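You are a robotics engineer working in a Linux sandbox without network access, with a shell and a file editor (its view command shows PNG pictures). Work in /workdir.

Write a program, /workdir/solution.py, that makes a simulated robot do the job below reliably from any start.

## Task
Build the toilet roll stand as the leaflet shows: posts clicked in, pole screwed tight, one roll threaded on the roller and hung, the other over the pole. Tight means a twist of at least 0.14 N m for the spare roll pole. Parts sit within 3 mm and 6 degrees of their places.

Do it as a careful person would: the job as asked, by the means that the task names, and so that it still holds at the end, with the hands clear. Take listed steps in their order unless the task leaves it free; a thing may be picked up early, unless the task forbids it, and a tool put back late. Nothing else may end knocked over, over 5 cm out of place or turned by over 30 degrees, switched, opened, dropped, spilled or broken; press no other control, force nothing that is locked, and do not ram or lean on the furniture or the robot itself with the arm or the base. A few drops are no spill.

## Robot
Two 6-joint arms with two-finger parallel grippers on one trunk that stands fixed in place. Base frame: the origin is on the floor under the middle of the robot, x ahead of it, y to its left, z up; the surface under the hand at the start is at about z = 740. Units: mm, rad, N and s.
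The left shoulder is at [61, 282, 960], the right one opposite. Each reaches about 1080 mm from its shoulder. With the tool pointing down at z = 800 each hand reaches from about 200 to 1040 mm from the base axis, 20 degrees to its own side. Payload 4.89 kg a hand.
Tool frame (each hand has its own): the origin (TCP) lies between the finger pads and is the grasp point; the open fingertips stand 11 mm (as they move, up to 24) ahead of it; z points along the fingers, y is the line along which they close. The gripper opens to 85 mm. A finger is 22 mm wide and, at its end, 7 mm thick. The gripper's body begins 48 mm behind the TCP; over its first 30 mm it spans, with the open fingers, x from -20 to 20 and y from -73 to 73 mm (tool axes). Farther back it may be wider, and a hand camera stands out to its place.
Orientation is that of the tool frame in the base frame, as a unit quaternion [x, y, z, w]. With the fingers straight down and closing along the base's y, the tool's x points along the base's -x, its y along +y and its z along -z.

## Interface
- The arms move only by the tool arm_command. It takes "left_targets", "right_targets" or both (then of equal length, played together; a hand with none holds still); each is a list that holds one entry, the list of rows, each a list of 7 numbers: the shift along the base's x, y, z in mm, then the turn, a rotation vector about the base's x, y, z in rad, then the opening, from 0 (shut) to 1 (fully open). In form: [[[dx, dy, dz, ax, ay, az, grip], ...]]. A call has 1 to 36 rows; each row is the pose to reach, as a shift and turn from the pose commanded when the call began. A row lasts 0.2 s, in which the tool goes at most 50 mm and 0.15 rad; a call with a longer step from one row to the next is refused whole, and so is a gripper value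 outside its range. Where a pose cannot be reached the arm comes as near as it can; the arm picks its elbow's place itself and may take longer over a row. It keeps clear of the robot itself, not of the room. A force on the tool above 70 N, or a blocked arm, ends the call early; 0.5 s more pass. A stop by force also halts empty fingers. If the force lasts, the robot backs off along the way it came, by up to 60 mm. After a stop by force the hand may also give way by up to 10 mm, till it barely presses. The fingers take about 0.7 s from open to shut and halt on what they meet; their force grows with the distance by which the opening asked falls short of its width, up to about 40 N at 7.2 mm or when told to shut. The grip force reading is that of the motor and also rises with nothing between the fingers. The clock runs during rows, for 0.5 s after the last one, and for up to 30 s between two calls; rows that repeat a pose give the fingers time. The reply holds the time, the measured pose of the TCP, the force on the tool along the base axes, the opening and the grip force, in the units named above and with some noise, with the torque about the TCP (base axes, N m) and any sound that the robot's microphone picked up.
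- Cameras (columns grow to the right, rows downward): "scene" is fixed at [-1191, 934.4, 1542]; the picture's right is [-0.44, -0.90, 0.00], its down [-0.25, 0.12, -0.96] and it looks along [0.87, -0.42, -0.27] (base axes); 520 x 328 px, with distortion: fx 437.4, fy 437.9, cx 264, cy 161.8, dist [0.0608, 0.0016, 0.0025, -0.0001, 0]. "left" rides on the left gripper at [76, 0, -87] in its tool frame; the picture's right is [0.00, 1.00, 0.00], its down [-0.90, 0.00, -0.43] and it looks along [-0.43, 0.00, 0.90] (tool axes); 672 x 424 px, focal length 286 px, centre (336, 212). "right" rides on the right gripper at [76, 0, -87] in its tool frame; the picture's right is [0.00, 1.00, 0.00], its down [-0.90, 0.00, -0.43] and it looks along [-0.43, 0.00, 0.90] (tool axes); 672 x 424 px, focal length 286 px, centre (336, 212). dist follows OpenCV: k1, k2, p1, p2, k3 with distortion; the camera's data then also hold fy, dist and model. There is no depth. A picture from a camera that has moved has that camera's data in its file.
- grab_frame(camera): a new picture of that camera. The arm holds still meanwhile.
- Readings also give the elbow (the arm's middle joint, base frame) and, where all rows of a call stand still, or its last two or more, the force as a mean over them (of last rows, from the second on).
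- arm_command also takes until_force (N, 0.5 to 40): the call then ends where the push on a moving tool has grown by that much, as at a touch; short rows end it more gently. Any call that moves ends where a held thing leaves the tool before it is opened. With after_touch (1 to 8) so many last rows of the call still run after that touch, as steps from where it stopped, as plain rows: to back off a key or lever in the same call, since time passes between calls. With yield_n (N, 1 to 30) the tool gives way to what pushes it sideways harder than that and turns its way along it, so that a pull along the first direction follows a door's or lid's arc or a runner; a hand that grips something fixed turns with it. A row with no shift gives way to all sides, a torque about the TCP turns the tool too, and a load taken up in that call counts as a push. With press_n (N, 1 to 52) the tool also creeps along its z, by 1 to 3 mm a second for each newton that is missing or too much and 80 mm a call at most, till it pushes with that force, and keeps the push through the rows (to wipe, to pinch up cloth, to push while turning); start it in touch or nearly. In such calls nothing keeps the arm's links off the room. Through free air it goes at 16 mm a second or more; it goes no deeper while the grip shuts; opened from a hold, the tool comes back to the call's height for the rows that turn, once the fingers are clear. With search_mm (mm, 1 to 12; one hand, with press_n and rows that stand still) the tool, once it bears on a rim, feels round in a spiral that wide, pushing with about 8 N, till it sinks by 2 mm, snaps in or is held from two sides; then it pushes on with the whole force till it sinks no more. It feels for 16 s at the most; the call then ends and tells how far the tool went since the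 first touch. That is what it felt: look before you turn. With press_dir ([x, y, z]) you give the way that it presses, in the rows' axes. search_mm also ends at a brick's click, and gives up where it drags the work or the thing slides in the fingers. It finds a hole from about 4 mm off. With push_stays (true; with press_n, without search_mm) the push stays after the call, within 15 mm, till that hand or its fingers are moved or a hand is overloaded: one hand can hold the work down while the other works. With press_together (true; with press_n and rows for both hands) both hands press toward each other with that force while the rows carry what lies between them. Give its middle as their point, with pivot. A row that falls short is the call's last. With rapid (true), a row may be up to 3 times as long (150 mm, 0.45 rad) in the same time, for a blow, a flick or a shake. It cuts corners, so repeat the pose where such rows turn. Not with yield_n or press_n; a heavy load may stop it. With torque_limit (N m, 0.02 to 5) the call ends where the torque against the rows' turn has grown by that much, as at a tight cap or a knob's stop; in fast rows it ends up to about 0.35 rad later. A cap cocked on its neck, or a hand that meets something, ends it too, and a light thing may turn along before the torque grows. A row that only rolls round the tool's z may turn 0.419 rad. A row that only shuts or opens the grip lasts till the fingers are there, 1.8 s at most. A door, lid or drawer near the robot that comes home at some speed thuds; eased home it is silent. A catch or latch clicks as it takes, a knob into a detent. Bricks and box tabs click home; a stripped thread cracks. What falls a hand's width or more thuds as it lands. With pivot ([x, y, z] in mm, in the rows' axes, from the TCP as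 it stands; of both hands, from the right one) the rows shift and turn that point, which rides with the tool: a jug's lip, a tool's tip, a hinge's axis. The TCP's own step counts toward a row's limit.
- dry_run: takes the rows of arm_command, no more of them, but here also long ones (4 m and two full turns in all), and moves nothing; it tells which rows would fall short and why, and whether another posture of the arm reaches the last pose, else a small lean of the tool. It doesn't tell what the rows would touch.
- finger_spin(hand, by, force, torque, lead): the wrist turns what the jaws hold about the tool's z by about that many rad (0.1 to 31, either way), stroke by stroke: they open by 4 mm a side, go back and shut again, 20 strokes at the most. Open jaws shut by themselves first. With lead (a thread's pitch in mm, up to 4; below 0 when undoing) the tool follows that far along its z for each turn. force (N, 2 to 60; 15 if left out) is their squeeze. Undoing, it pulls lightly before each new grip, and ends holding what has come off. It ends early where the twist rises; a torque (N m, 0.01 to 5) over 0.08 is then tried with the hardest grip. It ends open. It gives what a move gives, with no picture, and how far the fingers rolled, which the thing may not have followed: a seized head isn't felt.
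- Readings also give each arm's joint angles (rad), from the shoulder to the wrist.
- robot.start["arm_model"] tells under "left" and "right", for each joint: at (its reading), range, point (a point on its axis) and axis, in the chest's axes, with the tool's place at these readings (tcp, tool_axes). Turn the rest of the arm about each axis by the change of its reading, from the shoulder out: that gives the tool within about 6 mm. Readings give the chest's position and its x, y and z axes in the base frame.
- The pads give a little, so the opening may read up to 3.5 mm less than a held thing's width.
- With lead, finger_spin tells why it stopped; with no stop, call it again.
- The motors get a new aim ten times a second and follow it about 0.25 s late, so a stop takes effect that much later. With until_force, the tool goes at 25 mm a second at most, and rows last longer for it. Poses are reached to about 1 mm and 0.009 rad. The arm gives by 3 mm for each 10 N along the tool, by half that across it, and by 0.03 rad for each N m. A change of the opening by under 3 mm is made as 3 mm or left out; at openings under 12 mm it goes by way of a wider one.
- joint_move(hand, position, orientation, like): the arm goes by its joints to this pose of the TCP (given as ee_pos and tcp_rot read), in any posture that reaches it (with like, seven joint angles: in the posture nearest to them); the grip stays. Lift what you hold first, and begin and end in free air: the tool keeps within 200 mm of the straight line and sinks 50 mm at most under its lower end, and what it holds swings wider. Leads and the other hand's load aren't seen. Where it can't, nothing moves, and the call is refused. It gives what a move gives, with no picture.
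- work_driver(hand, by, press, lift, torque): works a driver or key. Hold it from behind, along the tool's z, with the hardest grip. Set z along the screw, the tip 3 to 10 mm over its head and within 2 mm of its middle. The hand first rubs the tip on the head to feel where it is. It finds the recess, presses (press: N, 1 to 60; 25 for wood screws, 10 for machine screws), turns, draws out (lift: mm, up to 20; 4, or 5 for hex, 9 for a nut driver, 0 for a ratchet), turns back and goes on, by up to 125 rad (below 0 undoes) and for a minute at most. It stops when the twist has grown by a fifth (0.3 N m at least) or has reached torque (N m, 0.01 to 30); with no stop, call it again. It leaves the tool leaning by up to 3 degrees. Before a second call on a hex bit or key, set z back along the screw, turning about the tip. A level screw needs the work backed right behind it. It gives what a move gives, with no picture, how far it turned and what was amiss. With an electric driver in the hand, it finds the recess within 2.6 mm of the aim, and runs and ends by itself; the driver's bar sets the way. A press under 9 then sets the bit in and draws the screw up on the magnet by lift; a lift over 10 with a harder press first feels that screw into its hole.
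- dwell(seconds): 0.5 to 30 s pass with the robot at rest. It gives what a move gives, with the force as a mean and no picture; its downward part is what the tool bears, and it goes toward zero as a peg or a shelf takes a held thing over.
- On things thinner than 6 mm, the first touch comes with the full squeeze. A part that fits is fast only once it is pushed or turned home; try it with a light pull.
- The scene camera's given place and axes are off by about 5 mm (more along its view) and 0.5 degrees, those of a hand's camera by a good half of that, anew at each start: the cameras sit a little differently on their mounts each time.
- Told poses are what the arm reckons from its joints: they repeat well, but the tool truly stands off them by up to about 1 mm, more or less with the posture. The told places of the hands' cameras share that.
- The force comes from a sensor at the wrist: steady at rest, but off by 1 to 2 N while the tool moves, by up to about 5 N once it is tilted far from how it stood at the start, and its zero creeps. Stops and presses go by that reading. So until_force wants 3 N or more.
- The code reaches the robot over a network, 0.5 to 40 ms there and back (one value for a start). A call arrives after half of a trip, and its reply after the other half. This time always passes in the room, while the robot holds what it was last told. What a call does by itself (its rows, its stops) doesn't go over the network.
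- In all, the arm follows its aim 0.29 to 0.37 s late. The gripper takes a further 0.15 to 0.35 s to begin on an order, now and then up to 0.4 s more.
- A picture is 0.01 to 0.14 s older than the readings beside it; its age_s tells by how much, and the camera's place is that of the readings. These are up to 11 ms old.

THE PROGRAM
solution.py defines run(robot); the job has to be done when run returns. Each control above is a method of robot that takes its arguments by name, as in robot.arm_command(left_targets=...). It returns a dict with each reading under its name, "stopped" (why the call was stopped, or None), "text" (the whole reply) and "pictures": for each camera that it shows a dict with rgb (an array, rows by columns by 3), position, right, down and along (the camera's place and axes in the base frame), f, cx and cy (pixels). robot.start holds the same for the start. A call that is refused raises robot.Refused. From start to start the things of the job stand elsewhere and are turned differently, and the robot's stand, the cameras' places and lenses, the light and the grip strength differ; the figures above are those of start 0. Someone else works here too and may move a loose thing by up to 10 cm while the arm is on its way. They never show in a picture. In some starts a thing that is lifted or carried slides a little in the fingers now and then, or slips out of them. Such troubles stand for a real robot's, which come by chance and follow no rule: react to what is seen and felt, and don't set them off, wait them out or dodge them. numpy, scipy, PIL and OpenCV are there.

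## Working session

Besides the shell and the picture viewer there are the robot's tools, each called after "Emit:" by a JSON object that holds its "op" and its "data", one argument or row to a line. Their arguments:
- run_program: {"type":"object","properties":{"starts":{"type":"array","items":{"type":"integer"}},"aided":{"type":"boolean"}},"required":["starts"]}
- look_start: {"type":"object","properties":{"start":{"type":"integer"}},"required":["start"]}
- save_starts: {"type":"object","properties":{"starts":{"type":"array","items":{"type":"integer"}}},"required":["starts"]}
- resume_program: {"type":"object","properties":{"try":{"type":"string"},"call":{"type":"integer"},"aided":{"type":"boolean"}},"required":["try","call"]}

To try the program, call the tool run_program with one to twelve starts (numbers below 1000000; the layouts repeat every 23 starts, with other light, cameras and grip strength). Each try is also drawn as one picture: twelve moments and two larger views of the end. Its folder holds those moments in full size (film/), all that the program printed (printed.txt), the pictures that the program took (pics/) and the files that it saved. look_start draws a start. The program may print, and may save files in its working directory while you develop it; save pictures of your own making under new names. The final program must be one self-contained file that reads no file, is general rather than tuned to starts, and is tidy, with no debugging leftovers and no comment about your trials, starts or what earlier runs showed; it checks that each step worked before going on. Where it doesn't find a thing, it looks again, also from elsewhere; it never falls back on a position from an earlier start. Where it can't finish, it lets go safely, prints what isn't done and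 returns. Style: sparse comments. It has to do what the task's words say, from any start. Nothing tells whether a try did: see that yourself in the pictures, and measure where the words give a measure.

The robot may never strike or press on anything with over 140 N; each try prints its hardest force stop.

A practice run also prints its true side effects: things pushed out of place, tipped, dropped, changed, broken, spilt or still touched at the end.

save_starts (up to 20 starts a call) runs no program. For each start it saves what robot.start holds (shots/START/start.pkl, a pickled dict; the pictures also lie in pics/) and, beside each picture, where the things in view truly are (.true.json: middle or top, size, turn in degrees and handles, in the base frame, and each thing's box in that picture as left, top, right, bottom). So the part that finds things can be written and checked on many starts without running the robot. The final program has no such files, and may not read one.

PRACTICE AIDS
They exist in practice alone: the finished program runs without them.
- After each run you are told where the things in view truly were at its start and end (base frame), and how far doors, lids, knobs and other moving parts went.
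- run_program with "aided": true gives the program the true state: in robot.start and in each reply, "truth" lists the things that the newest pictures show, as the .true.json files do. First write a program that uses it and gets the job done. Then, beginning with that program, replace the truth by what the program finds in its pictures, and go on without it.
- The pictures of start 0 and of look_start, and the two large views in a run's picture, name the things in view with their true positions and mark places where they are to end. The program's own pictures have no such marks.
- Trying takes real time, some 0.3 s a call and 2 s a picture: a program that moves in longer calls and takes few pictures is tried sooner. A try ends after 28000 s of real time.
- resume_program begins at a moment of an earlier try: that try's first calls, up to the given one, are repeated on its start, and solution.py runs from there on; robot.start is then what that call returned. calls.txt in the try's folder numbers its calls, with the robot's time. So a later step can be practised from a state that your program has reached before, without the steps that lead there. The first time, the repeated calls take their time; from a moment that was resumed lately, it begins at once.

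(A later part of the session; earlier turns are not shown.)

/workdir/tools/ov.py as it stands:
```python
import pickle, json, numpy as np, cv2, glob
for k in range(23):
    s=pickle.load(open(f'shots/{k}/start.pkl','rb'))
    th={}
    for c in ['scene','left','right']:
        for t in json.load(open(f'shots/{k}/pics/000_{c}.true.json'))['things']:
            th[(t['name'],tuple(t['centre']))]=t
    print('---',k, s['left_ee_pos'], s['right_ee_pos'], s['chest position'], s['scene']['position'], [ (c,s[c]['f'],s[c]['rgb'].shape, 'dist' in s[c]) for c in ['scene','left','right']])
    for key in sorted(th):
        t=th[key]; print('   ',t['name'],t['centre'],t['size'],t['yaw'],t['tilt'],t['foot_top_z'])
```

```bash
cd /workdir; sed -i "s/s\['scene'\]/s['pictures']['scene']/; s/s\[c\]/s['pictures'][c]/g" tools/ov.py; python3 tools/ov.py
```

```text
--- 0 [544.2, 287.9, 1095.6] [601.7, -237.6, 1036.7] [-0.1, -0.1, 960.0] [-1191.    934.4  1542. ] [('scene', 437.4, (328, 520, 3), True), ('left', 286.5, (424, 672, 3), False), ('right', 286.5, (424, 672, 3), False)]
    cradle post [965.0, 223.0, 751.0] [30.0, 30.0, 102.0] -100.0 96 [731.0, 772.0]
    cradle post [978.0, 366.0, 751.0] [30.0, 30.0, 102.0] -133.0 96 [731.0, 772.0]
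    fresh toilet roll [898.0, -418.0, 791.0] [110.0, 110.0, 102.0] 166.0 0 [740.0, 842.0]
    fresh toilet roll [904.0, -606.0, 791.0] [110.0, 110.0, 102.0] -78.0 0 [740.0, 842.0]
    post rosette [647.0, 145.0, 748.0] [54.0, 54.0, 16.0] 154.0 0 [740.0, 756.0]
    post rosette [774.0, 226.0, 748.0] [54.0, 54.0, 16.0] -152.0 0 [740.0, 756.0]
    spare roll pole [880.0, 160.0, 837.0] [27.0, 27.0, 154.0] -90.0 0 [760.0, 914.0]
    stand base [823.0, 8.0, 759.0] [350.0, 140.0, 38.0] -177.0 0 [740.0, 778.0]
    stand roller [709.0, -207.0, 751.0] [152.0, 23.0, 23.0] -62.0 0 [740.0, 763.0]
--- 1 [619.4, 274.9, 1097.6] [632.1, -265.1, 1046.8] [-0.1, -0.0, 960.0] [-1.5000e+00 -5.5000e+00  1.5081e+03] [('scene', 200.0, (328, 520, 3), True), ('left', 286.5, (424, 672, 3), False), ('right', 286.5, (424, 672, 3), False)]
    cradle post [625.0, 193.0, 751.0] [30.0, 30.0, 102.0] -134.0 96 [731.0, 772.0]
    cradle post [752.0, 240.0, 751.0] [30.0, 30.0, 102.0] 27.0 96 [731.0, 772.0]
    fresh toilet roll [793.0, -278.0, 791.0] [110.0, 110.0, 102.0] 114.0 0 [740.0, 842.0]
    fresh toilet roll [949.0, -448.0, 791.0] [110.0, 110.0, 102.0] 158.0 0 [740.0, 842.0]
    post rosette [940.0, 76.0, 748.0] [54.0, 54.0, 16.0] -96.0 0 [740.0, 756.0]
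    post rosette [999.0, 240.0, 748.0] [54.0, 54.0, 16.0] -139.0 0 [740.0, 756.0]
    spare roll pole [880.0, 260.0, 837.0] [27.0, 27.0, 154.0] -90.0 0 [760.0, 914.0]
    stand base [787.0, -6.0, 759.0] [350.0, 140.0, 38.0] -88.0 0 [740.0, 778.0]
    stand roller [658.0, -130.0, 751.0] [152.0, 23.0, 23.0] 83.0 0 [740.0, 763.0]
--- 2 [539.9, 152.2, 1080.0] [696.5, -351.7, 1010.2] [-0.0, 0.1, 960.0] [ -74.3  800.3 1403. ] [('scene', 437.4, (328, 520, 3), True), ('left', 286.5, (424, 672, 3), False), ('right', 286.5, (424, 672, 3), False)]
    cradle post [643.0, 125.0, 751.0] [30.0, 30.0, 102.0] 133.0 96 [731.0, 772.0]
    cradle post [771.0, 156.0, 751.0] [30.0, 30.0, 102.0] -10.0 96 [731.0, 772.0]
    fresh toilet roll [628.0, -132.0, 791.0] [110.0, 110.0, 102.0] -40.0 0 [740.0, 842.0]
    fresh toilet roll [901.0, -421.0, 791.0] [110.0, 110.0, 102.0] 113.0 0 [740.0, 842.0]
    post rosette [940.0, -23.0, 748.0] [54.0, 54.0, 16.0] -102.0 0 [740.0, 756.0]
    post rosette [1019.0, 44.0, 748.0] [54.0, 54.0, 16.0] 82.0 0 [740.0, 756.0]
    spare roll pole [880.0, 110.0, 837.0] [27.0, 27.0, 154.0] -90.0 0 [760.0, 914.0]
    stand base [790.0, -150.0, 759.0] [350.0, 140.0, 38.0] -90.0 0 [740.0, 778.0]
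    stand roller [779.0, -580.0, 751.0] [152.0, 23.0, 23.0] -132.0 0 [740.0, 763.0]
--- 3 [541.4, 314.6, 1083.5] [531.8, -177.6, 1075.6] [0.1, -0.1, 960.0] [-392.7  973.9 1462.7] [('scene', 437.4, (328, 520, 3), True), ('left', 286.5, (424, 672, 3), False), ('right', 286.5, (424, 672, 3), False)]
    cradle post [626.0, 315.0, 751.0] [30.0, 30.0, 102.0] 160.0 96 [731.0, 772.0]
    cradle post [791.0, 283.0, 751.0] [30.0, 30.0, 102.0] -80.0 96 [731.0, 772.0]
    fresh toilet roll [865.0, -251.0, 791.0] [110.0, 110.0, 102.0] -12.0 0 [740.0, 842.0]
    fresh toilet roll [957.0, -444.0, 791.0] [110.0, 110.0, 102.0] 128.0 0 [740.0, 842.0]
    post rosette [831.0, 464.0, 748.0] [54.0, 54.0, 16.0] -129.0 0 [740.0, 756.0]
    post rosette [980.0, 256.0, 748.0] [54.0, 54.0, 16.0] 57.0 0 [740.0, 756.0]
    spare roll pole [880.0, 260.0, 837.0] [27.0, 27.0, 154.0] -90.0 0 [760.0, 914.0]
    stand base [806.0, 28.0, 759.0] [350.0, 140.0, 38.0] 141.0 0 [740.0, 778.0]
    stand roller [707.0, -281.0, 756.0] [152.0, 23.0, 23.0] -30.0 170 [737.0, 776.0]
--- 4 [679.6, 422.6, 1022.2] [580.5, -131.4, 1044.0] [0.2, 0.1, 959.8] [-8.0000e-01  3.0000e+00  1.5091e+03] [('scene', 225.9, (328, 520, 3), True), ('left', 286.5, (424, 672, 3), False), ('right', 286.5, (424, 672, 3), False)]
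    cradle post [756.0, 280.0, 751.0] [30.0, 30.0, 102.0] -26.0 96 [731.0, 772.0]
    cradle post [947.0, 58.0, 751.0] [30.0, 30.0, 102.0] 60.0 96 [731.0, 772.0]
    fresh toilet roll [795.0, -277.0, 791.0] [110.0, 110.0, 102.0] -85.0 0 [740.0, 842.0]
    fresh toilet roll [954.0, -124.0, 791.0] [110.0, 110.0, 102.0] 4.0 0 [740.0, 842.0]
    post rosette [646.0, 208.0, 748.0] [54.0, 54.0, 16.0] 73.0 0 [740.0, 756.0]
    post rosette [751.0, 375.0, 748.0] [54.0, 54.0, 16.0] -115.0 0 [740.0, 756.0]
    spare roll pole [880.0, 260.0, 837.0] [27.0, 27.0, 154.0] -90.0 0 [760.0, 914.0]
    stand base [790.0, 0.0, 759.0] [350.0, 140.0, 38.0] -90.0 0 [740.0, 778.0]
    stand roller [645.0, -97.0, 751.0] [152.0, 23.0, 23.0] 116.0 0 [740.0, 763.0]
--- 5 [696.6, 341.5, 1038.4] [622.2, -237.2, 1076.3] [0.1, -0.2, 960.1] [-915.  1040.3 1536.4] [('scene', 437.4, (328, 520, 3), True), ('left', 286.5, (424, 672, 3), False), ('right', 286.5, (424, 672, 3), False)]
    cradle post [745.0, 190.0, 751.0] [30.0, 30.0, 102.0] -90.0 96 [731.0, 772.0]
    cradle post [1054.0, 309.0, 751.0] [30.0, 30.0, 102.0] 91.0 96 [731.0, 772.0]
    fresh toilet roll [812.0, -248.0, 791.0] [110.0, 110.0, 102.0] 81.0 0 [740.0, 842.0]
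    fresh toilet roll [914.0, -404.0, 791.0] [110.0, 110.0, 102.0] -33.0 0 [740.0, 842.0]
    post rosette [761.0, 303.0, 748.0] [54.0, 54.0, 16.0] 178.0 0 [740.0, 756.0]
    post rosette [967.0, 235.0, 748.0] [54.0, 54.0, 16.0] 91.0 0 [740.0, 756.0]
    spare roll pole [880.0, 260.0, 837.0] [27.0, 27.0, 154.0] -90.0 0 [760.0, 914.0]
    stand base [797.0, -8.0, 759.0] [350.0, 140.0, 38.0] 164.0 0 [740.0, 778.0]
    stand roller [609.0, -266.0, 751.0] [152.0, 23.0, 23.0] 98.0 0 [740.0, 763.0]
--- 6 [650.1, 372.2, 1006.9] [695.6, -297.8, 1006.1] [0.0, 0.1, 959.9] [ -86.1  729.5 2304.4] [('scene', 437.4, (328, 520, 3), True), ('left', 286.5, (424, 672, 3), False), ('right', 286.5, (424, 672, 3), False)]
    cradle post [740.0, 99.0, 751.0] [30.0, 30.0, 102.0] -152.0 96 [731.0, 772.0]
    cradle post [772.0, -22.0, 751.0] [30.0, 30.0, 102.0] -134.0 96 [731.0, 772.0]
    fresh toilet roll [721.0, -169.0, 791.0] [110.0, 110.0, 102.0] -105.0 0 [740.0, 842.0]
    fresh toilet roll [848.0, -443.0, 791.0] [110.0, 110.0, 102.0] -125.0 0 [740.0, 842.0]
    post rosette [725.0, 230.0, 748.0] [54.0, 54.0, 16.0] -119.0 0 [740.0, 756.0]
    post rosette [951.0, 298.0, 748.0] [54.0, 54.0, 16.0] -103.0 0 [740.0, 756.0]
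    spare roll pole [880.0, 160.0, 837.0] [27.0, 27.0, 154.0] -90.0 0 [760.0, 914.0]
    stand base [928.0, -107.0, 759.0] [350.0, 140.0, 38.0] -96.0 0 [740.0, 778.0]
    stand roller [602.0, -407.0, 751.0] [152.0, 23.0, 23.0] -77.0 0 [740.0, 763.0]
--- 7 [518.9, 310.7, 1059.3] [540.1, -149.8, 1018.2] [0.0, -0.1, 959.9] [ 136.5 1927.3 1821.3] [('scene', 437.4, (328, 520, 3), True), ('left', 286.5, (424, 672, 3), False), ('right', 286.5, (424, 672, 3), False)]
    cradle post [705.0, 224.0, 751.0] [30.0, 30.0, 102.0] -57.0 96 [731.0, 772.0]
    cradle post [1067.0, 284.0, 751.0] [30.0, 30.0, 102.0] -92.0 96 [731.0, 772.0]
    fresh toilet roll [754.0, -368.0, 791.0] [110.0, 110.0, 102.0] 90.0 0 [740.0, 842.0]
    fresh toilet roll [889.0, -274.0, 791.0] [110.0, 110.0, 102.0] -96.0 0 [740.0, 842.0]
    post rosette [615.0, 69.0, 748.0] [54.0, 54.0, 16.0] 137.0 0 [740.0, 756.0]
    post rosette [782.0, 327.0, 748.0] [54.0, 54.0, 16.0] 99.0 0 [740.0, 756.0]
    spare roll pole [880.0, 160.0, 837.0] [27.0, 27.0, 154.0] -90.0 0 [760.0, 914.0]
    stand base [788.0, -62.0, 759.0] [350.0, 140.0, 38.0] 0.0 0 [740.0, 778.0]
    stand roller [681.0, -189.0, 751.0] [152.0, 23.0, 23.0] 4.0 0 [740.0, 763.0]
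--- 8 [644.3, 427.5, 1036.8] [562.5, -196.3, 1034.3] [0.0, 0.1, 960.0] [-1403.5  2054.4  1975.4] [('scene', 437.4, (328, 520, 3), True), ('left', 286.5, (424, 672, 3), False), ('right', 286.5, (424, 672, 3), False)]
    cradle post [723.0, 418.0, 751.0] [30.0, 30.0, 102.0] -166.0 96 [731.0, 772.0]
    cradle post [958.0, 306.0, 751.0] [30.0, 30.0, 102.0] -176.0 96 [731.0, 772.0]
    fresh toilet roll [838.0, -463.0, 791.0] [110.0, 110.0, 102.0] 147.0 0 [740.0, 842.0]
    fresh toilet roll [955.0, -177.0, 791.0] [110.0, 110.0, 102.0] 162.0 0 [740.0, 842.0]
    post rosette [713.0, 309.0, 748.0] [54.0, 54.0, 16.0] 95.0 0 [740.0, 756.0]
    post rosette [903.0, -16.0, 748.0] [54.0, 54.0, 16.0] 108.0 0 [740.0, 756.0]
    spare roll pole [880.0, 260.0, 837.0] [27.0, 27.0, 154.0] -90.0 0 [760.0, 914.0]
    stand base [754.0, -16.0, 759.0] [350.0, 140.0, 38.0] -90.0 0 [740.0, 778.0]
    stand roller [810.0, -318.0, 751.0] [152.0, 23.0, 23.0] 154.0 0 [740.0, 763.0]
--- 9 [523.9, 200.0, 1015.2] [665.6, -350.4, 1067.6] [-0.0, -0.1, 959.9] [  -2.8  -14.2 1507.5] [('scene', 201.5, (328, 520, 3), True), ('left', 286.5, (424, 672, 3), False), ('right', 286.5, (424, 672, 3), False)]
    cradle post [631.0, -24.0, 751.0] [30.0, 30.0, 102.0] 54.0 96 [731.0, 772.0]
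    cradle post [854.0, 233.0, 751.0] [30.0, 30.0, 102.0] -110.0 96 [731.0, 772.0]
    fresh toilet roll [876.0, -524.0, 791.0] [110.0, 110.0, 102.0] 156.0 0 [740.0, 842.0]
    fresh toilet roll [945.0, -237.0, 791.0] [110.0, 110.0, 102.0] -76.0 0 [740.0, 842.0]
    post rosette [655.0, 183.0, 748.0] [54.0, 54.0, 16.0] 91.0 0 [740.0, 756.0]
    post rosette [968.0, 5.0, 748.0] [54.0, 54.0, 16.0] -30.0 0 [740.0, 756.0]
    spare roll pole [880.0, 60.0, 837.0] [27.0, 27.0, 154.0] -90.0 0 [760.0, 914.0]
    stand base [783.0, -187.0, 759.0] [350.0, 140.0, 38.0] -87.0 0 [740.0, 778.0]
    stand roller [741.0, -535.0, 751.0] [152.0, 23.0, 23.0] 71.0 0 [740.0, 763.0]
--- 10 [525.9, 194.0, 1056.7] [574.9, -329.3, 1047.9] [0.2, -0.2, 960.0] [ 485.1  880.1 1290.9] [('scene', 335.0, (328, 520, 3), True), ('left', 286.5, (424, 672, 3), False), ('right', 286.5, (424, 672, 3), False)]
    cradle post [634.0, 259.0, 751.0] [30.0, 30.0, 102.0] 81.0 96 [731.0, 772.0]
    cradle post [956.0, -46.0, 751.0] [30.0, 30.0, 102.0] -119.0 96 [731.0, 772.0]
    fresh toilet roll [719.0, -489.0, 791.0] [110.0, 110.0, 102.0] 167.0 0 [740.0, 842.0]
    fresh toilet roll [881.0, -448.0, 791.0] [110.0, 110.0, 102.0] 58.0 0 [740.0, 842.0]
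    post rosette [712.0, 205.0, 748.0] [54.0, 54.0, 16.0] -54.0 0 [740.0, 756.0]
    post rosette [759.0, 465.0, 748.0] [54.0, 54.0, 16.0] 36.0 0 [740.0, 756.0]
    spare roll pole [880.0, 210.0, 837.0] [27.0, 27.0, 154.0] -90.0 0 [760.0, 914.0]
    stand base [740.0, -40.0, 759.0] [350.0, 140.0, 38.0] 70.0 0 [740.0, 778.0]
    stand roller [957.0, -264.0, 751.0] [152.0, 23.0, 23.0] -85.0 0 [740.0, 763.0]
--- 11 [569.6, 207.0, 1051.5] [516.9, -215.0, 1096.6] [0.0, 0.0, 960.1] [ 643.8  532.2 1809.4] [('scene', 400.3, (328, 520, 3), True), ('left', 286.5, (424, 672, 3), False), ('right', 286.5, (424, 672, 3), False)]
    cradle post [816.0, 11.0, 751.0] [30.0, 30.0, 102.0] 84.0 96 [731.0, 772.0]
    cradle post [925.0, 52.0, 751.0] [30.0, 30.0, 102.0] 18.0 96 [731.0, 772.0]
    fresh toilet roll [774.0, -394.0, 791.0] [110.0, 110.0, 102.0] -70.0 0 [740.0, 842.0]
    fresh toilet roll [882.0, -207.0, 791.0] [110.0, 110.0, 102.0] -67.0 0 [740.0, 842.0]
    post rosette [632.0, 155.0, 748.0] [54.0, 54.0, 16.0] 51.0 0 [740.0, 756.0]
    post rosette [768.0, 219.0, 748.0] [54.0, 54.0, 16.0] 180.0 0 [740.0, 756.0]
    spare roll pole [880.0, 110.0, 837.0] [27.0, 27.0, 154.0] -90.0 0 [760.0, 914.0]
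    stand base [675.0, -95.0, 759.0] [350.0, 140.0, 38.0] -98.0 0 [740.0, 778.0]
    stand roller [749.0, -625.0, 751.0] [152.0, 23.0, 23.0] 69.0 0 [740.0, 763.0]
--- 12 [574.3, 236.2, 1091.9] [643.3, -334.1, 1042.0] [-0.0, -0.0, 960.0] [  19.4  586.1 1308.1] [('scene', 437.4, (328, 520, 3), True), ('left', 286.5, (424, 672, 3), False), ('right', 286.5, (424, 672, 3), False)]
    cradle post [709.0, 38.0, 751.0] [30.0, 30.0, 102.0] -48.0 96 [731.0, 772.0]
    cradle post [748.0, 298.0, 751.0] [30.0, 30.0, 102.0] 173.0 96 [731.0, 772.0]
    fresh toilet roll [760.0, -330.0, 791.0] [110.0, 110.0, 102.0] -114.0 0 [740.0, 842.0]
    fresh toilet roll [938.0, -374.0, 791.0] [110.0, 110.0, 102.0] -147.0 0 [740.0, 842.0]
    post rosette [640.0, 239.0, 748.0] [54.0, 54.0, 16.0] -50.0 0 [740.0, 756.0]
    post rosette [850.0, 143.0, 748.0] [54.0, 54.0, 16.0] 180.0 0 [740.0, 756.0]
    spare roll pole [880.0, 260.0, 837.0] [27.0, 27.0, 154.0] -90.0 0 [760.0, 914.0]
    stand base [834.0, -138.0, 759.0] [350.0, 140.0, 38.0] -8.0 0 [740.0, 778.0]
    stand roller [615.0, -328.0, 751.0] [152.0, 23.0, 23.0] 123.0 0 [740.0, 763.0]
--- 13 [613.2, 304.5, 1013.0] [660.4, -226.5, 1005.1] [-0.3, -0.1, 960.1] [ 2.0000e-01 -2.8000e+00  1.5111e+03] [('scene', 206.5, (328, 520, 3), True), ('left', 286.5, (424, 672, 3), False), ('right', 286.5, (424, 672, 3), False)]
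    cradle post [840.0, -61.0, 751.0] [30.0, 30.0, 102.0] 70.0 96 [731.0, 772.0]
    cradle post [1044.0, 204.0, 751.0] [30.0, 30.0, 102.0] -110.0 96 [731.0, 772.0]
    fresh toilet roll [891.0, -268.0, 791.0] [110.0, 110.0, 102.0] -119.0 0 [740.0, 842.0]
    fresh toilet roll [986.0, -541.0, 791.0] [110.0, 110.0, 102.0] 172.0 0 [740.0, 842.0]
    post rosette [686.0, 362.0, 748.0] [54.0, 54.0, 16.0] 134.0 0 [740.0, 756.0]
    post rosette [794.0, 213.0, 748.0] [54.0, 54.0, 16.0] 4.0 0 [740.0, 756.0]
    spare roll pole [880.0, 160.0, 837.0] [27.0, 27.0, 154.0] -90.0 0 [760.0, 914.0]
    stand base [708.0, -56.0, 759.0] [350.0, 140.0, 38.0] 92.0 0 [740.0, 778.0]
    stand roller [735.0, -386.0, 751.0] [152.0, 23.0, 23.0] -71.0 0 [740.0, 763.0]
--- 14 [618.7, 355.0, 1062.2] [527.9, -188.5, 1094.7] [0.0, 0.1, 960.0] [-1110.9    19.1  1703.6] [('scene', 437.4, (328, 520, 3), True), ('left', 286.5, (424, 672, 3), False), ('right', 286.5, (424, 672, 3), False)]
    cradle post [761.0, 317.0, 751.0] [30.0, 30.0, 102.0] -45.0 96 [731.0, 772.0]
    cradle post [819.0, 125.0, 751.0] [30.0, 30.0, 102.0] 150.0 96 [731.0, 772.0]
    fresh toilet roll [874.0, -378.0, 791.0] [110.0, 110.0, 102.0] -79.0 0 [740.0, 842.0]
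    fresh toilet roll [1128.0, -450.0, 791.0] [110.0, 110.0, 102.0] 152.0 0 [740.0, 842.0]
    post rosette [861.0, 273.0, 748.0] [54.0, 54.0, 16.0] -119.0 0 [740.0, 756.0]
    post rosette [892.0, 404.0, 748.0] [54.0, 54.0, 16.0] -89.0 0 [740.0, 756.0]
    spare roll pole [980.0, 160.0, 837.0] [27.0, 27.0, 154.0] -90.0 0 [760.0, 914.0]
    stand base [897.0, -114.0, 759.0] [350.0, 140.0, 38.0] -90.0 0 [740.0, 778.0]
    stand roller [771.0, -217.0, 751.0] [152.0, 23.0, 23.0] -107.0 0 [740.0, 763.0]
--- 15 [653.6, 398.6, 1079.6] [588.5, -250.6, 1054.4] [-0.1, 0.1, 960.0] [  99.9  442.6 2266.5] [('scene', 437.4, (328, 520, 3), True), ('left', 286.5, (424, 672, 3), False), ('right', 286.5, (424, 672, 3), False)]
    cradle post [655.0, 119.0, 751.0] [30.0, 30.0, 102.0] -11.0 96 [731.0, 772.0]
    cradle post [680.0, 300.0, 751.0] [30.0, 30.0, 102.0] 1.0 96 [731.0, 772.0]
    fresh toilet roll [886.0, -206.0, 791.0] [110.0, 110.0, 102.0] -70.0 0 [740.0, 842.0]
    fresh toilet roll [1019.0, -368.0, 791.0] [110.0, 110.0, 102.0] 75.0 0 [740.0, 842.0]
    post rosette [794.0, 255.0, 748.0] [54.0, 54.0, 16.0] -121.0 0 [740.0, 756.0]
    post rosette [1003.0, 235.0, 748.0] [54.0, 54.0, 16.0] -131.0 0 [740.0, 756.0]
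    spare roll pole [880.0, 160.0, 837.0] [27.0, 27.0, 154.0] -90.0 0 [760.0, 914.0]
    stand base [774.0, -27.0, 759.0] [350.0, 140.0, 38.0] 1.0 0 [740.0, 778.0]
    stand roller [696.0, -229.0, 751.0] [152.0, 23.0, 23.0] 88.0 0 [740.0, 763.0]
--- 16 [576.5, 171.0, 1100.9] [549.8, -226.5, 1021.4] [0.2, -0.1, 960.0] [  36.1 1846.3 1988.9] [('scene', 437.4, (328, 520, 3), True), ('left', 286.5, (424, 672, 3), False), ('right', 286.5, (424, 672, 3), False)]
    cradle post [753.0, 245.0, 751.0] [30.0, 30.0, 102.0] 85.0 96 [731.0, 772.0]
    cradle post [767.0, 354.0, 751.0] [30.0, 30.0, 102.0] -173.0 96 [731.0, 772.0]
    fresh toilet roll [886.0, -549.0, 791.0] [110.0, 110.0, 102.0] -84.0 0 [740.0, 842.0]
    fresh toilet roll [936.0, -404.0, 791.0] [110.0, 110.0, 102.0] 94.0 0 [740.0, 842.0]
    post rosette [642.0, 147.0, 748.0] [54.0, 54.0, 16.0] 77.0 0 [740.0, 756.0]
    post rosette [646.0, 32.0, 748.0] [54.0, 54.0, 16.0] 18.0 0 [740.0, 756.0]
    spare roll pole [880.0, 160.0, 837.0] [27.0, 27.0, 154.0] -90.0 0 [760.0, 914.0]
    stand base [836.0, -116.0, 759.0] [350.0, 140.0, 38.0] -100.0 0 [740.0, 778.0]
    stand roller [655.0, -185.0, 751.0] [152.0, 23.0, 23.0] 65.0 0 [740.0, 763.0]
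--- 17 [656.1, 378.2, 1069.6] [548.6, -116.8, 1025.4] [-0.1, 0.1, 959.9] [-7.0000e-01  1.0000e-01  1.5092e+03] [('scene', 190.6, (328, 520, 3), True), ('left', 286.5, (424, 672, 3), False), ('right', 286.5, (424, 672, 3), False)]
    cradle post [610.0, 147.0, 751.0] [30.0, 30.0, 102.0] 108.0 96 [731.0, 772.0]
    cradle post [721.0, 189.0, 751.0] [30.0, 30.0, 102.0] 75.0 96 [731.0, 772.0]
    fresh toilet roll [849.0, -411.0, 791.0] [110.0, 110.0, 102.0] 23.0 0 [740.0, 842.0]
    fresh toilet roll [959.0, -187.0, 791.0] [110.0, 110.0, 102.0] -14.0 0 [740.0, 842.0]
    post rosette [685.0, 359.0, 748.0] [54.0, 54.0, 16.0] -74.0 0 [740.0, 756.0]
    post rosette [793.0, 336.0, 748.0] [54.0, 54.0, 16.0] -125.0 0 [740.0, 756.0]
    spare roll pole [880.0, 260.0, 837.0] [27.0, 27.0, 154.0] -90.0 0 [760.0, 914.0]
    stand base [843.0, 29.0, 759.0] [350.0, 140.0, 38.0] 12.0 0 [740.0, 778.0]
    stand roller [817.0, -206.0, 751.0] [152.0, 23.0, 23.0] 84.0 0 [740.0, 763.0]
--- 18 [501.2, 250.7, 1079.9] [567.4, -237.7, 1013.7] [-0.1, 0.1, 960.1] [ 388.3  525.  1890.4] [('scene', 437.4, (328, 520, 3), True), ('left', 286.5, (424, 672, 3), False), ('right', 286.5, (424, 672, 3), False)]
    cradle post [710.0, -22.0, 751.0] [30.0, 30.0, 102.0] -109.0 96 [731.0, 772.0]
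    cradle post [971.0, 251.0, 751.0] [30.0, 30.0, 102.0] -112.0 96 [731.0, 772.0]
    fresh toilet roll [649.0, -263.0, 791.0] [110.0, 110.0, 102.0] -110.0 0 [740.0, 842.0]
    fresh toilet roll [919.0, -450.0, 791.0] [110.0, 110.0, 102.0] 30.0 0 [740.0, 842.0]
    post rosette [719.0, -136.0, 748.0] [54.0, 54.0, 16.0] 177.0 0 [740.0, 756.0]
    post rosette [748.0, 156.0, 748.0] [54.0, 54.0, 16.0] 106.0 0 [740.0, 756.0]
    spare roll pole [880.0, 160.0, 837.0] [27.0, 27.0, 154.0] -90.0 0 [760.0, 914.0]
    stand base [903.0, -124.0, 759.0] [350.0, 140.0, 38.0] -96.0 0 [740.0, 778.0]
    stand roller [774.0, -417.0, 752.0] [152.0, 23.0, 23.0] 100.0 81 [738.0, 765.0]
--- 19 [512.2, 226.8, 1003.2] [585.9, -225.5, 1033.4] [-0.0, -0.2, 960.2] [  -2.9  -12.9 1507. ] [('scene', 221.8, (328, 520, 3), True), ('left', 286.5, (424, 672, 3), False), ('right', 286.5, (424, 672, 3), False)]
    cradle post [780.0, 278.0, 751.0] [30.0, 30.0, 102.0] -57.0 96 [731.0, 772.0]
    cradle post [1017.0, -19.0, 751.0] [30.0, 30.0, 102.0] 14.0 96 [731.0, 772.0]
    fresh toilet roll [857.0, -352.0, 791.0] [110.0, 110.0, 102.0] 101.0 0 [740.0, 842.0]
    fresh toilet roll [1015.0, -677.0, 791.0] [110.0, 110.0, 102.0] 2.0 0 [740.0, 842.0]
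    post rosette [633.0, 211.0, 748.0] [54.0, 54.0, 16.0] 41.0 0 [740.0, 756.0]
    post rosette [778.0, -3.0, 748.0] [54.0, 54.0, 16.0] 7.0 0 [740.0, 756.0]
    spare roll pole [880.0, 60.0, 837.0] [27.0, 27.0, 154.0] -90.0 0 [760.0, 914.0]
    stand base [820.0, -167.0, 759.0] [350.0, 140.0, 38.0] 170.0 0 [740.0, 778.0]
    stand roller [809.0, -564.0, 751.0] [152.0, 23.0, 23.0] -34.0 0 [740.0, 763.0]
--- 20 [581.1, 308.6, 1014.1] [534.4, -169.4, 1058.3] [-0.1, -0.1, 960.1] [-548.2   89.4 2241.8] [('scene', 437.4, (328, 520, 3), True), ('left', 286.5, (424, 672, 3), False), ('right', 286.5, (424, 672, 3), False)]
    cradle post [703.0, 266.0, 751.0] [30.0, 30.0, 102.0] -129.0 96 [731.0, 772.0]
    cradle post [1072.0, 283.0, 751.0] [30.0, 30.0, 102.0] -95.0 96 [731.0, 772.0]
    fresh toilet roll [812.0, -259.0, 791.0] [110.0, 110.0, 102.0] -99.0 0 [740.0, 842.0]
    fresh toilet roll [844.0, -503.0, 791.0] [110.0, 110.0, 102.0] 46.0 0 [740.0, 842.0]
    post rosette [811.0, 148.0, 748.0] [54.0, 54.0, 16.0] -14.0 0 [740.0, 756.0]
    post rosette [835.0, 280.0, 748.0] [54.0, 54.0, 16.0] 89.0 0 [740.0, 756.0]
    spare roll pole [930.0, 210.0, 837.0] [27.0, 27.0, 154.0] -90.0 0 [760.0, 914.0]
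    stand base [851.0, -26.0, 759.0] [350.0, 140.0, 38.0] -163.0 0 [740.0, 778.0]
    stand roller [904.0, -276.0, 751.0] [152.0, 23.0, 23.0] -89.0 0 [740.0, 763.0]
--- 21 [531.2, 179.5, 1082.3] [599.9, -384.0, 1022.4] [0.1, -0.1, 960.1] [-198.9  597.6 2181.4] [('scene', 437.4, (328, 520, 3), True), ('left', 286.5, (424, 672, 3), False), ('right', 286.5, (424, 672, 3), False)]
    cradle post [769.0, 192.0, 751.0] [30.0, 30.0, 102.0] 103.0 96 [731.0, 772.0]
    cradle post [982.0, 92.0, 751.0] [30.0, 30.0, 102.0] -13.0 96 [731.0, 772.0]
    fresh toilet roll [803.0, -662.0, 791.0] [110.0, 110.0, 102.0] 165.0 0 [740.0, 842.0]
    fresh toilet roll [868.0, -402.0, 791.0] [110.0, 110.0, 102.0] -88.0 0 [740.0, 842.0]
    post rosette [638.0, 75.0, 748.0] [54.0, 54.0, 16.0] -126.0 0 [740.0, 756.0]
    post rosette [643.0, -81.0, 748.0] [54.0, 54.0, 16.0] 102.0 0 [740.0, 756.0]
    spare roll pole [880.0, 110.0, 837.0] [27.0, 27.0, 154.0] -90.0 0 [760.0, 914.0]
    stand base [860.0, -142.0, 759.0] [350.0, 140.0, 38.0] 71.0 0 [740.0, 778.0]
    stand roller [629.0, -318.0, 752.0] [152.0, 23.0, 23.0] -134.0 173 [739.0, 764.0]
--- 22 [661.2, 372.1, 1054.5] [622.6, -120.0, 1008.1] [-0.1, 0.1, 959.9] [  -1.9   -1.7 1507.1] [('scene', 257.3, (328, 520, 3), True), ('left', 286.5, (424, 672, 3), False), ('right', 286.5, (424, 672, 3), False)]
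    cradle post [725.0, 275.0, 751.0] [30.0, 30.0, 102.0] -9.0 96 [731.0, 772.0]
    cradle post [913.0, 112.0, 751.0] [30.0, 30.0, 102.0] 47.0 96 [731.0, 772.0]
    fresh toilet roll [925.0, -218.0, 791.0] [110.0, 110.0, 102.0] 76.0 0 [740.0, 842.0]
    fresh toilet roll [930.0, -419.0, 791.0] [110.0, 110.0, 102.0] 0.0 0 [740.0, 842.0]
    post rosette [608.0, 301.0, 748.0] [54.0, 54.0, 16.0] -111.0 0 [740.0, 756.0]
    post rosette [733.0, 402.0, 748.0] [54.0, 54.0, 16.0] 175.0 0 [740.0, 756.0]
    spare roll pole [880.0, 260.0, 837.0] [27.0, 27.0, 154.0] -90.0 0 [760.0, 914.0]
    stand base [764.0, 46.0, 759.0] [350.0, 140.0, 38.0] -92.0 0 [740.0, 778.0]
    stand roller [656.0, -280.0, 759.0] [152.0, 23.0, 23.0] -90.0 4 [747.0, 772.0]
```

```bash
cd /workdir; cat > tools/mont.py <<'E'
import pickle, json, numpy as np, cv2, glob
for g in range(0,23,4):
    rows=[]
    for k in range(g,min(g+4,23)):
        s=pickle.load(open(f'shots/{k}/start.pkl','rb'))
        ims=[]
        for c in ['scene','right','left']:
            im=s['pictures'][c]['rgb'][:,:,::-1].copy()
            im=cv2.resize(im,(672,424))
            cv2.putText(im,f'{k} {c}',(5,20),0,0.6,(0,255,255),2)
            ims.append(im)
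        rows.append(np.hstack(ims))
    cv2.imwrite(f'v/ov{g}.png',np.vstack(rows))
E
python3 tools/mont.py
```

```text
(no output)
```

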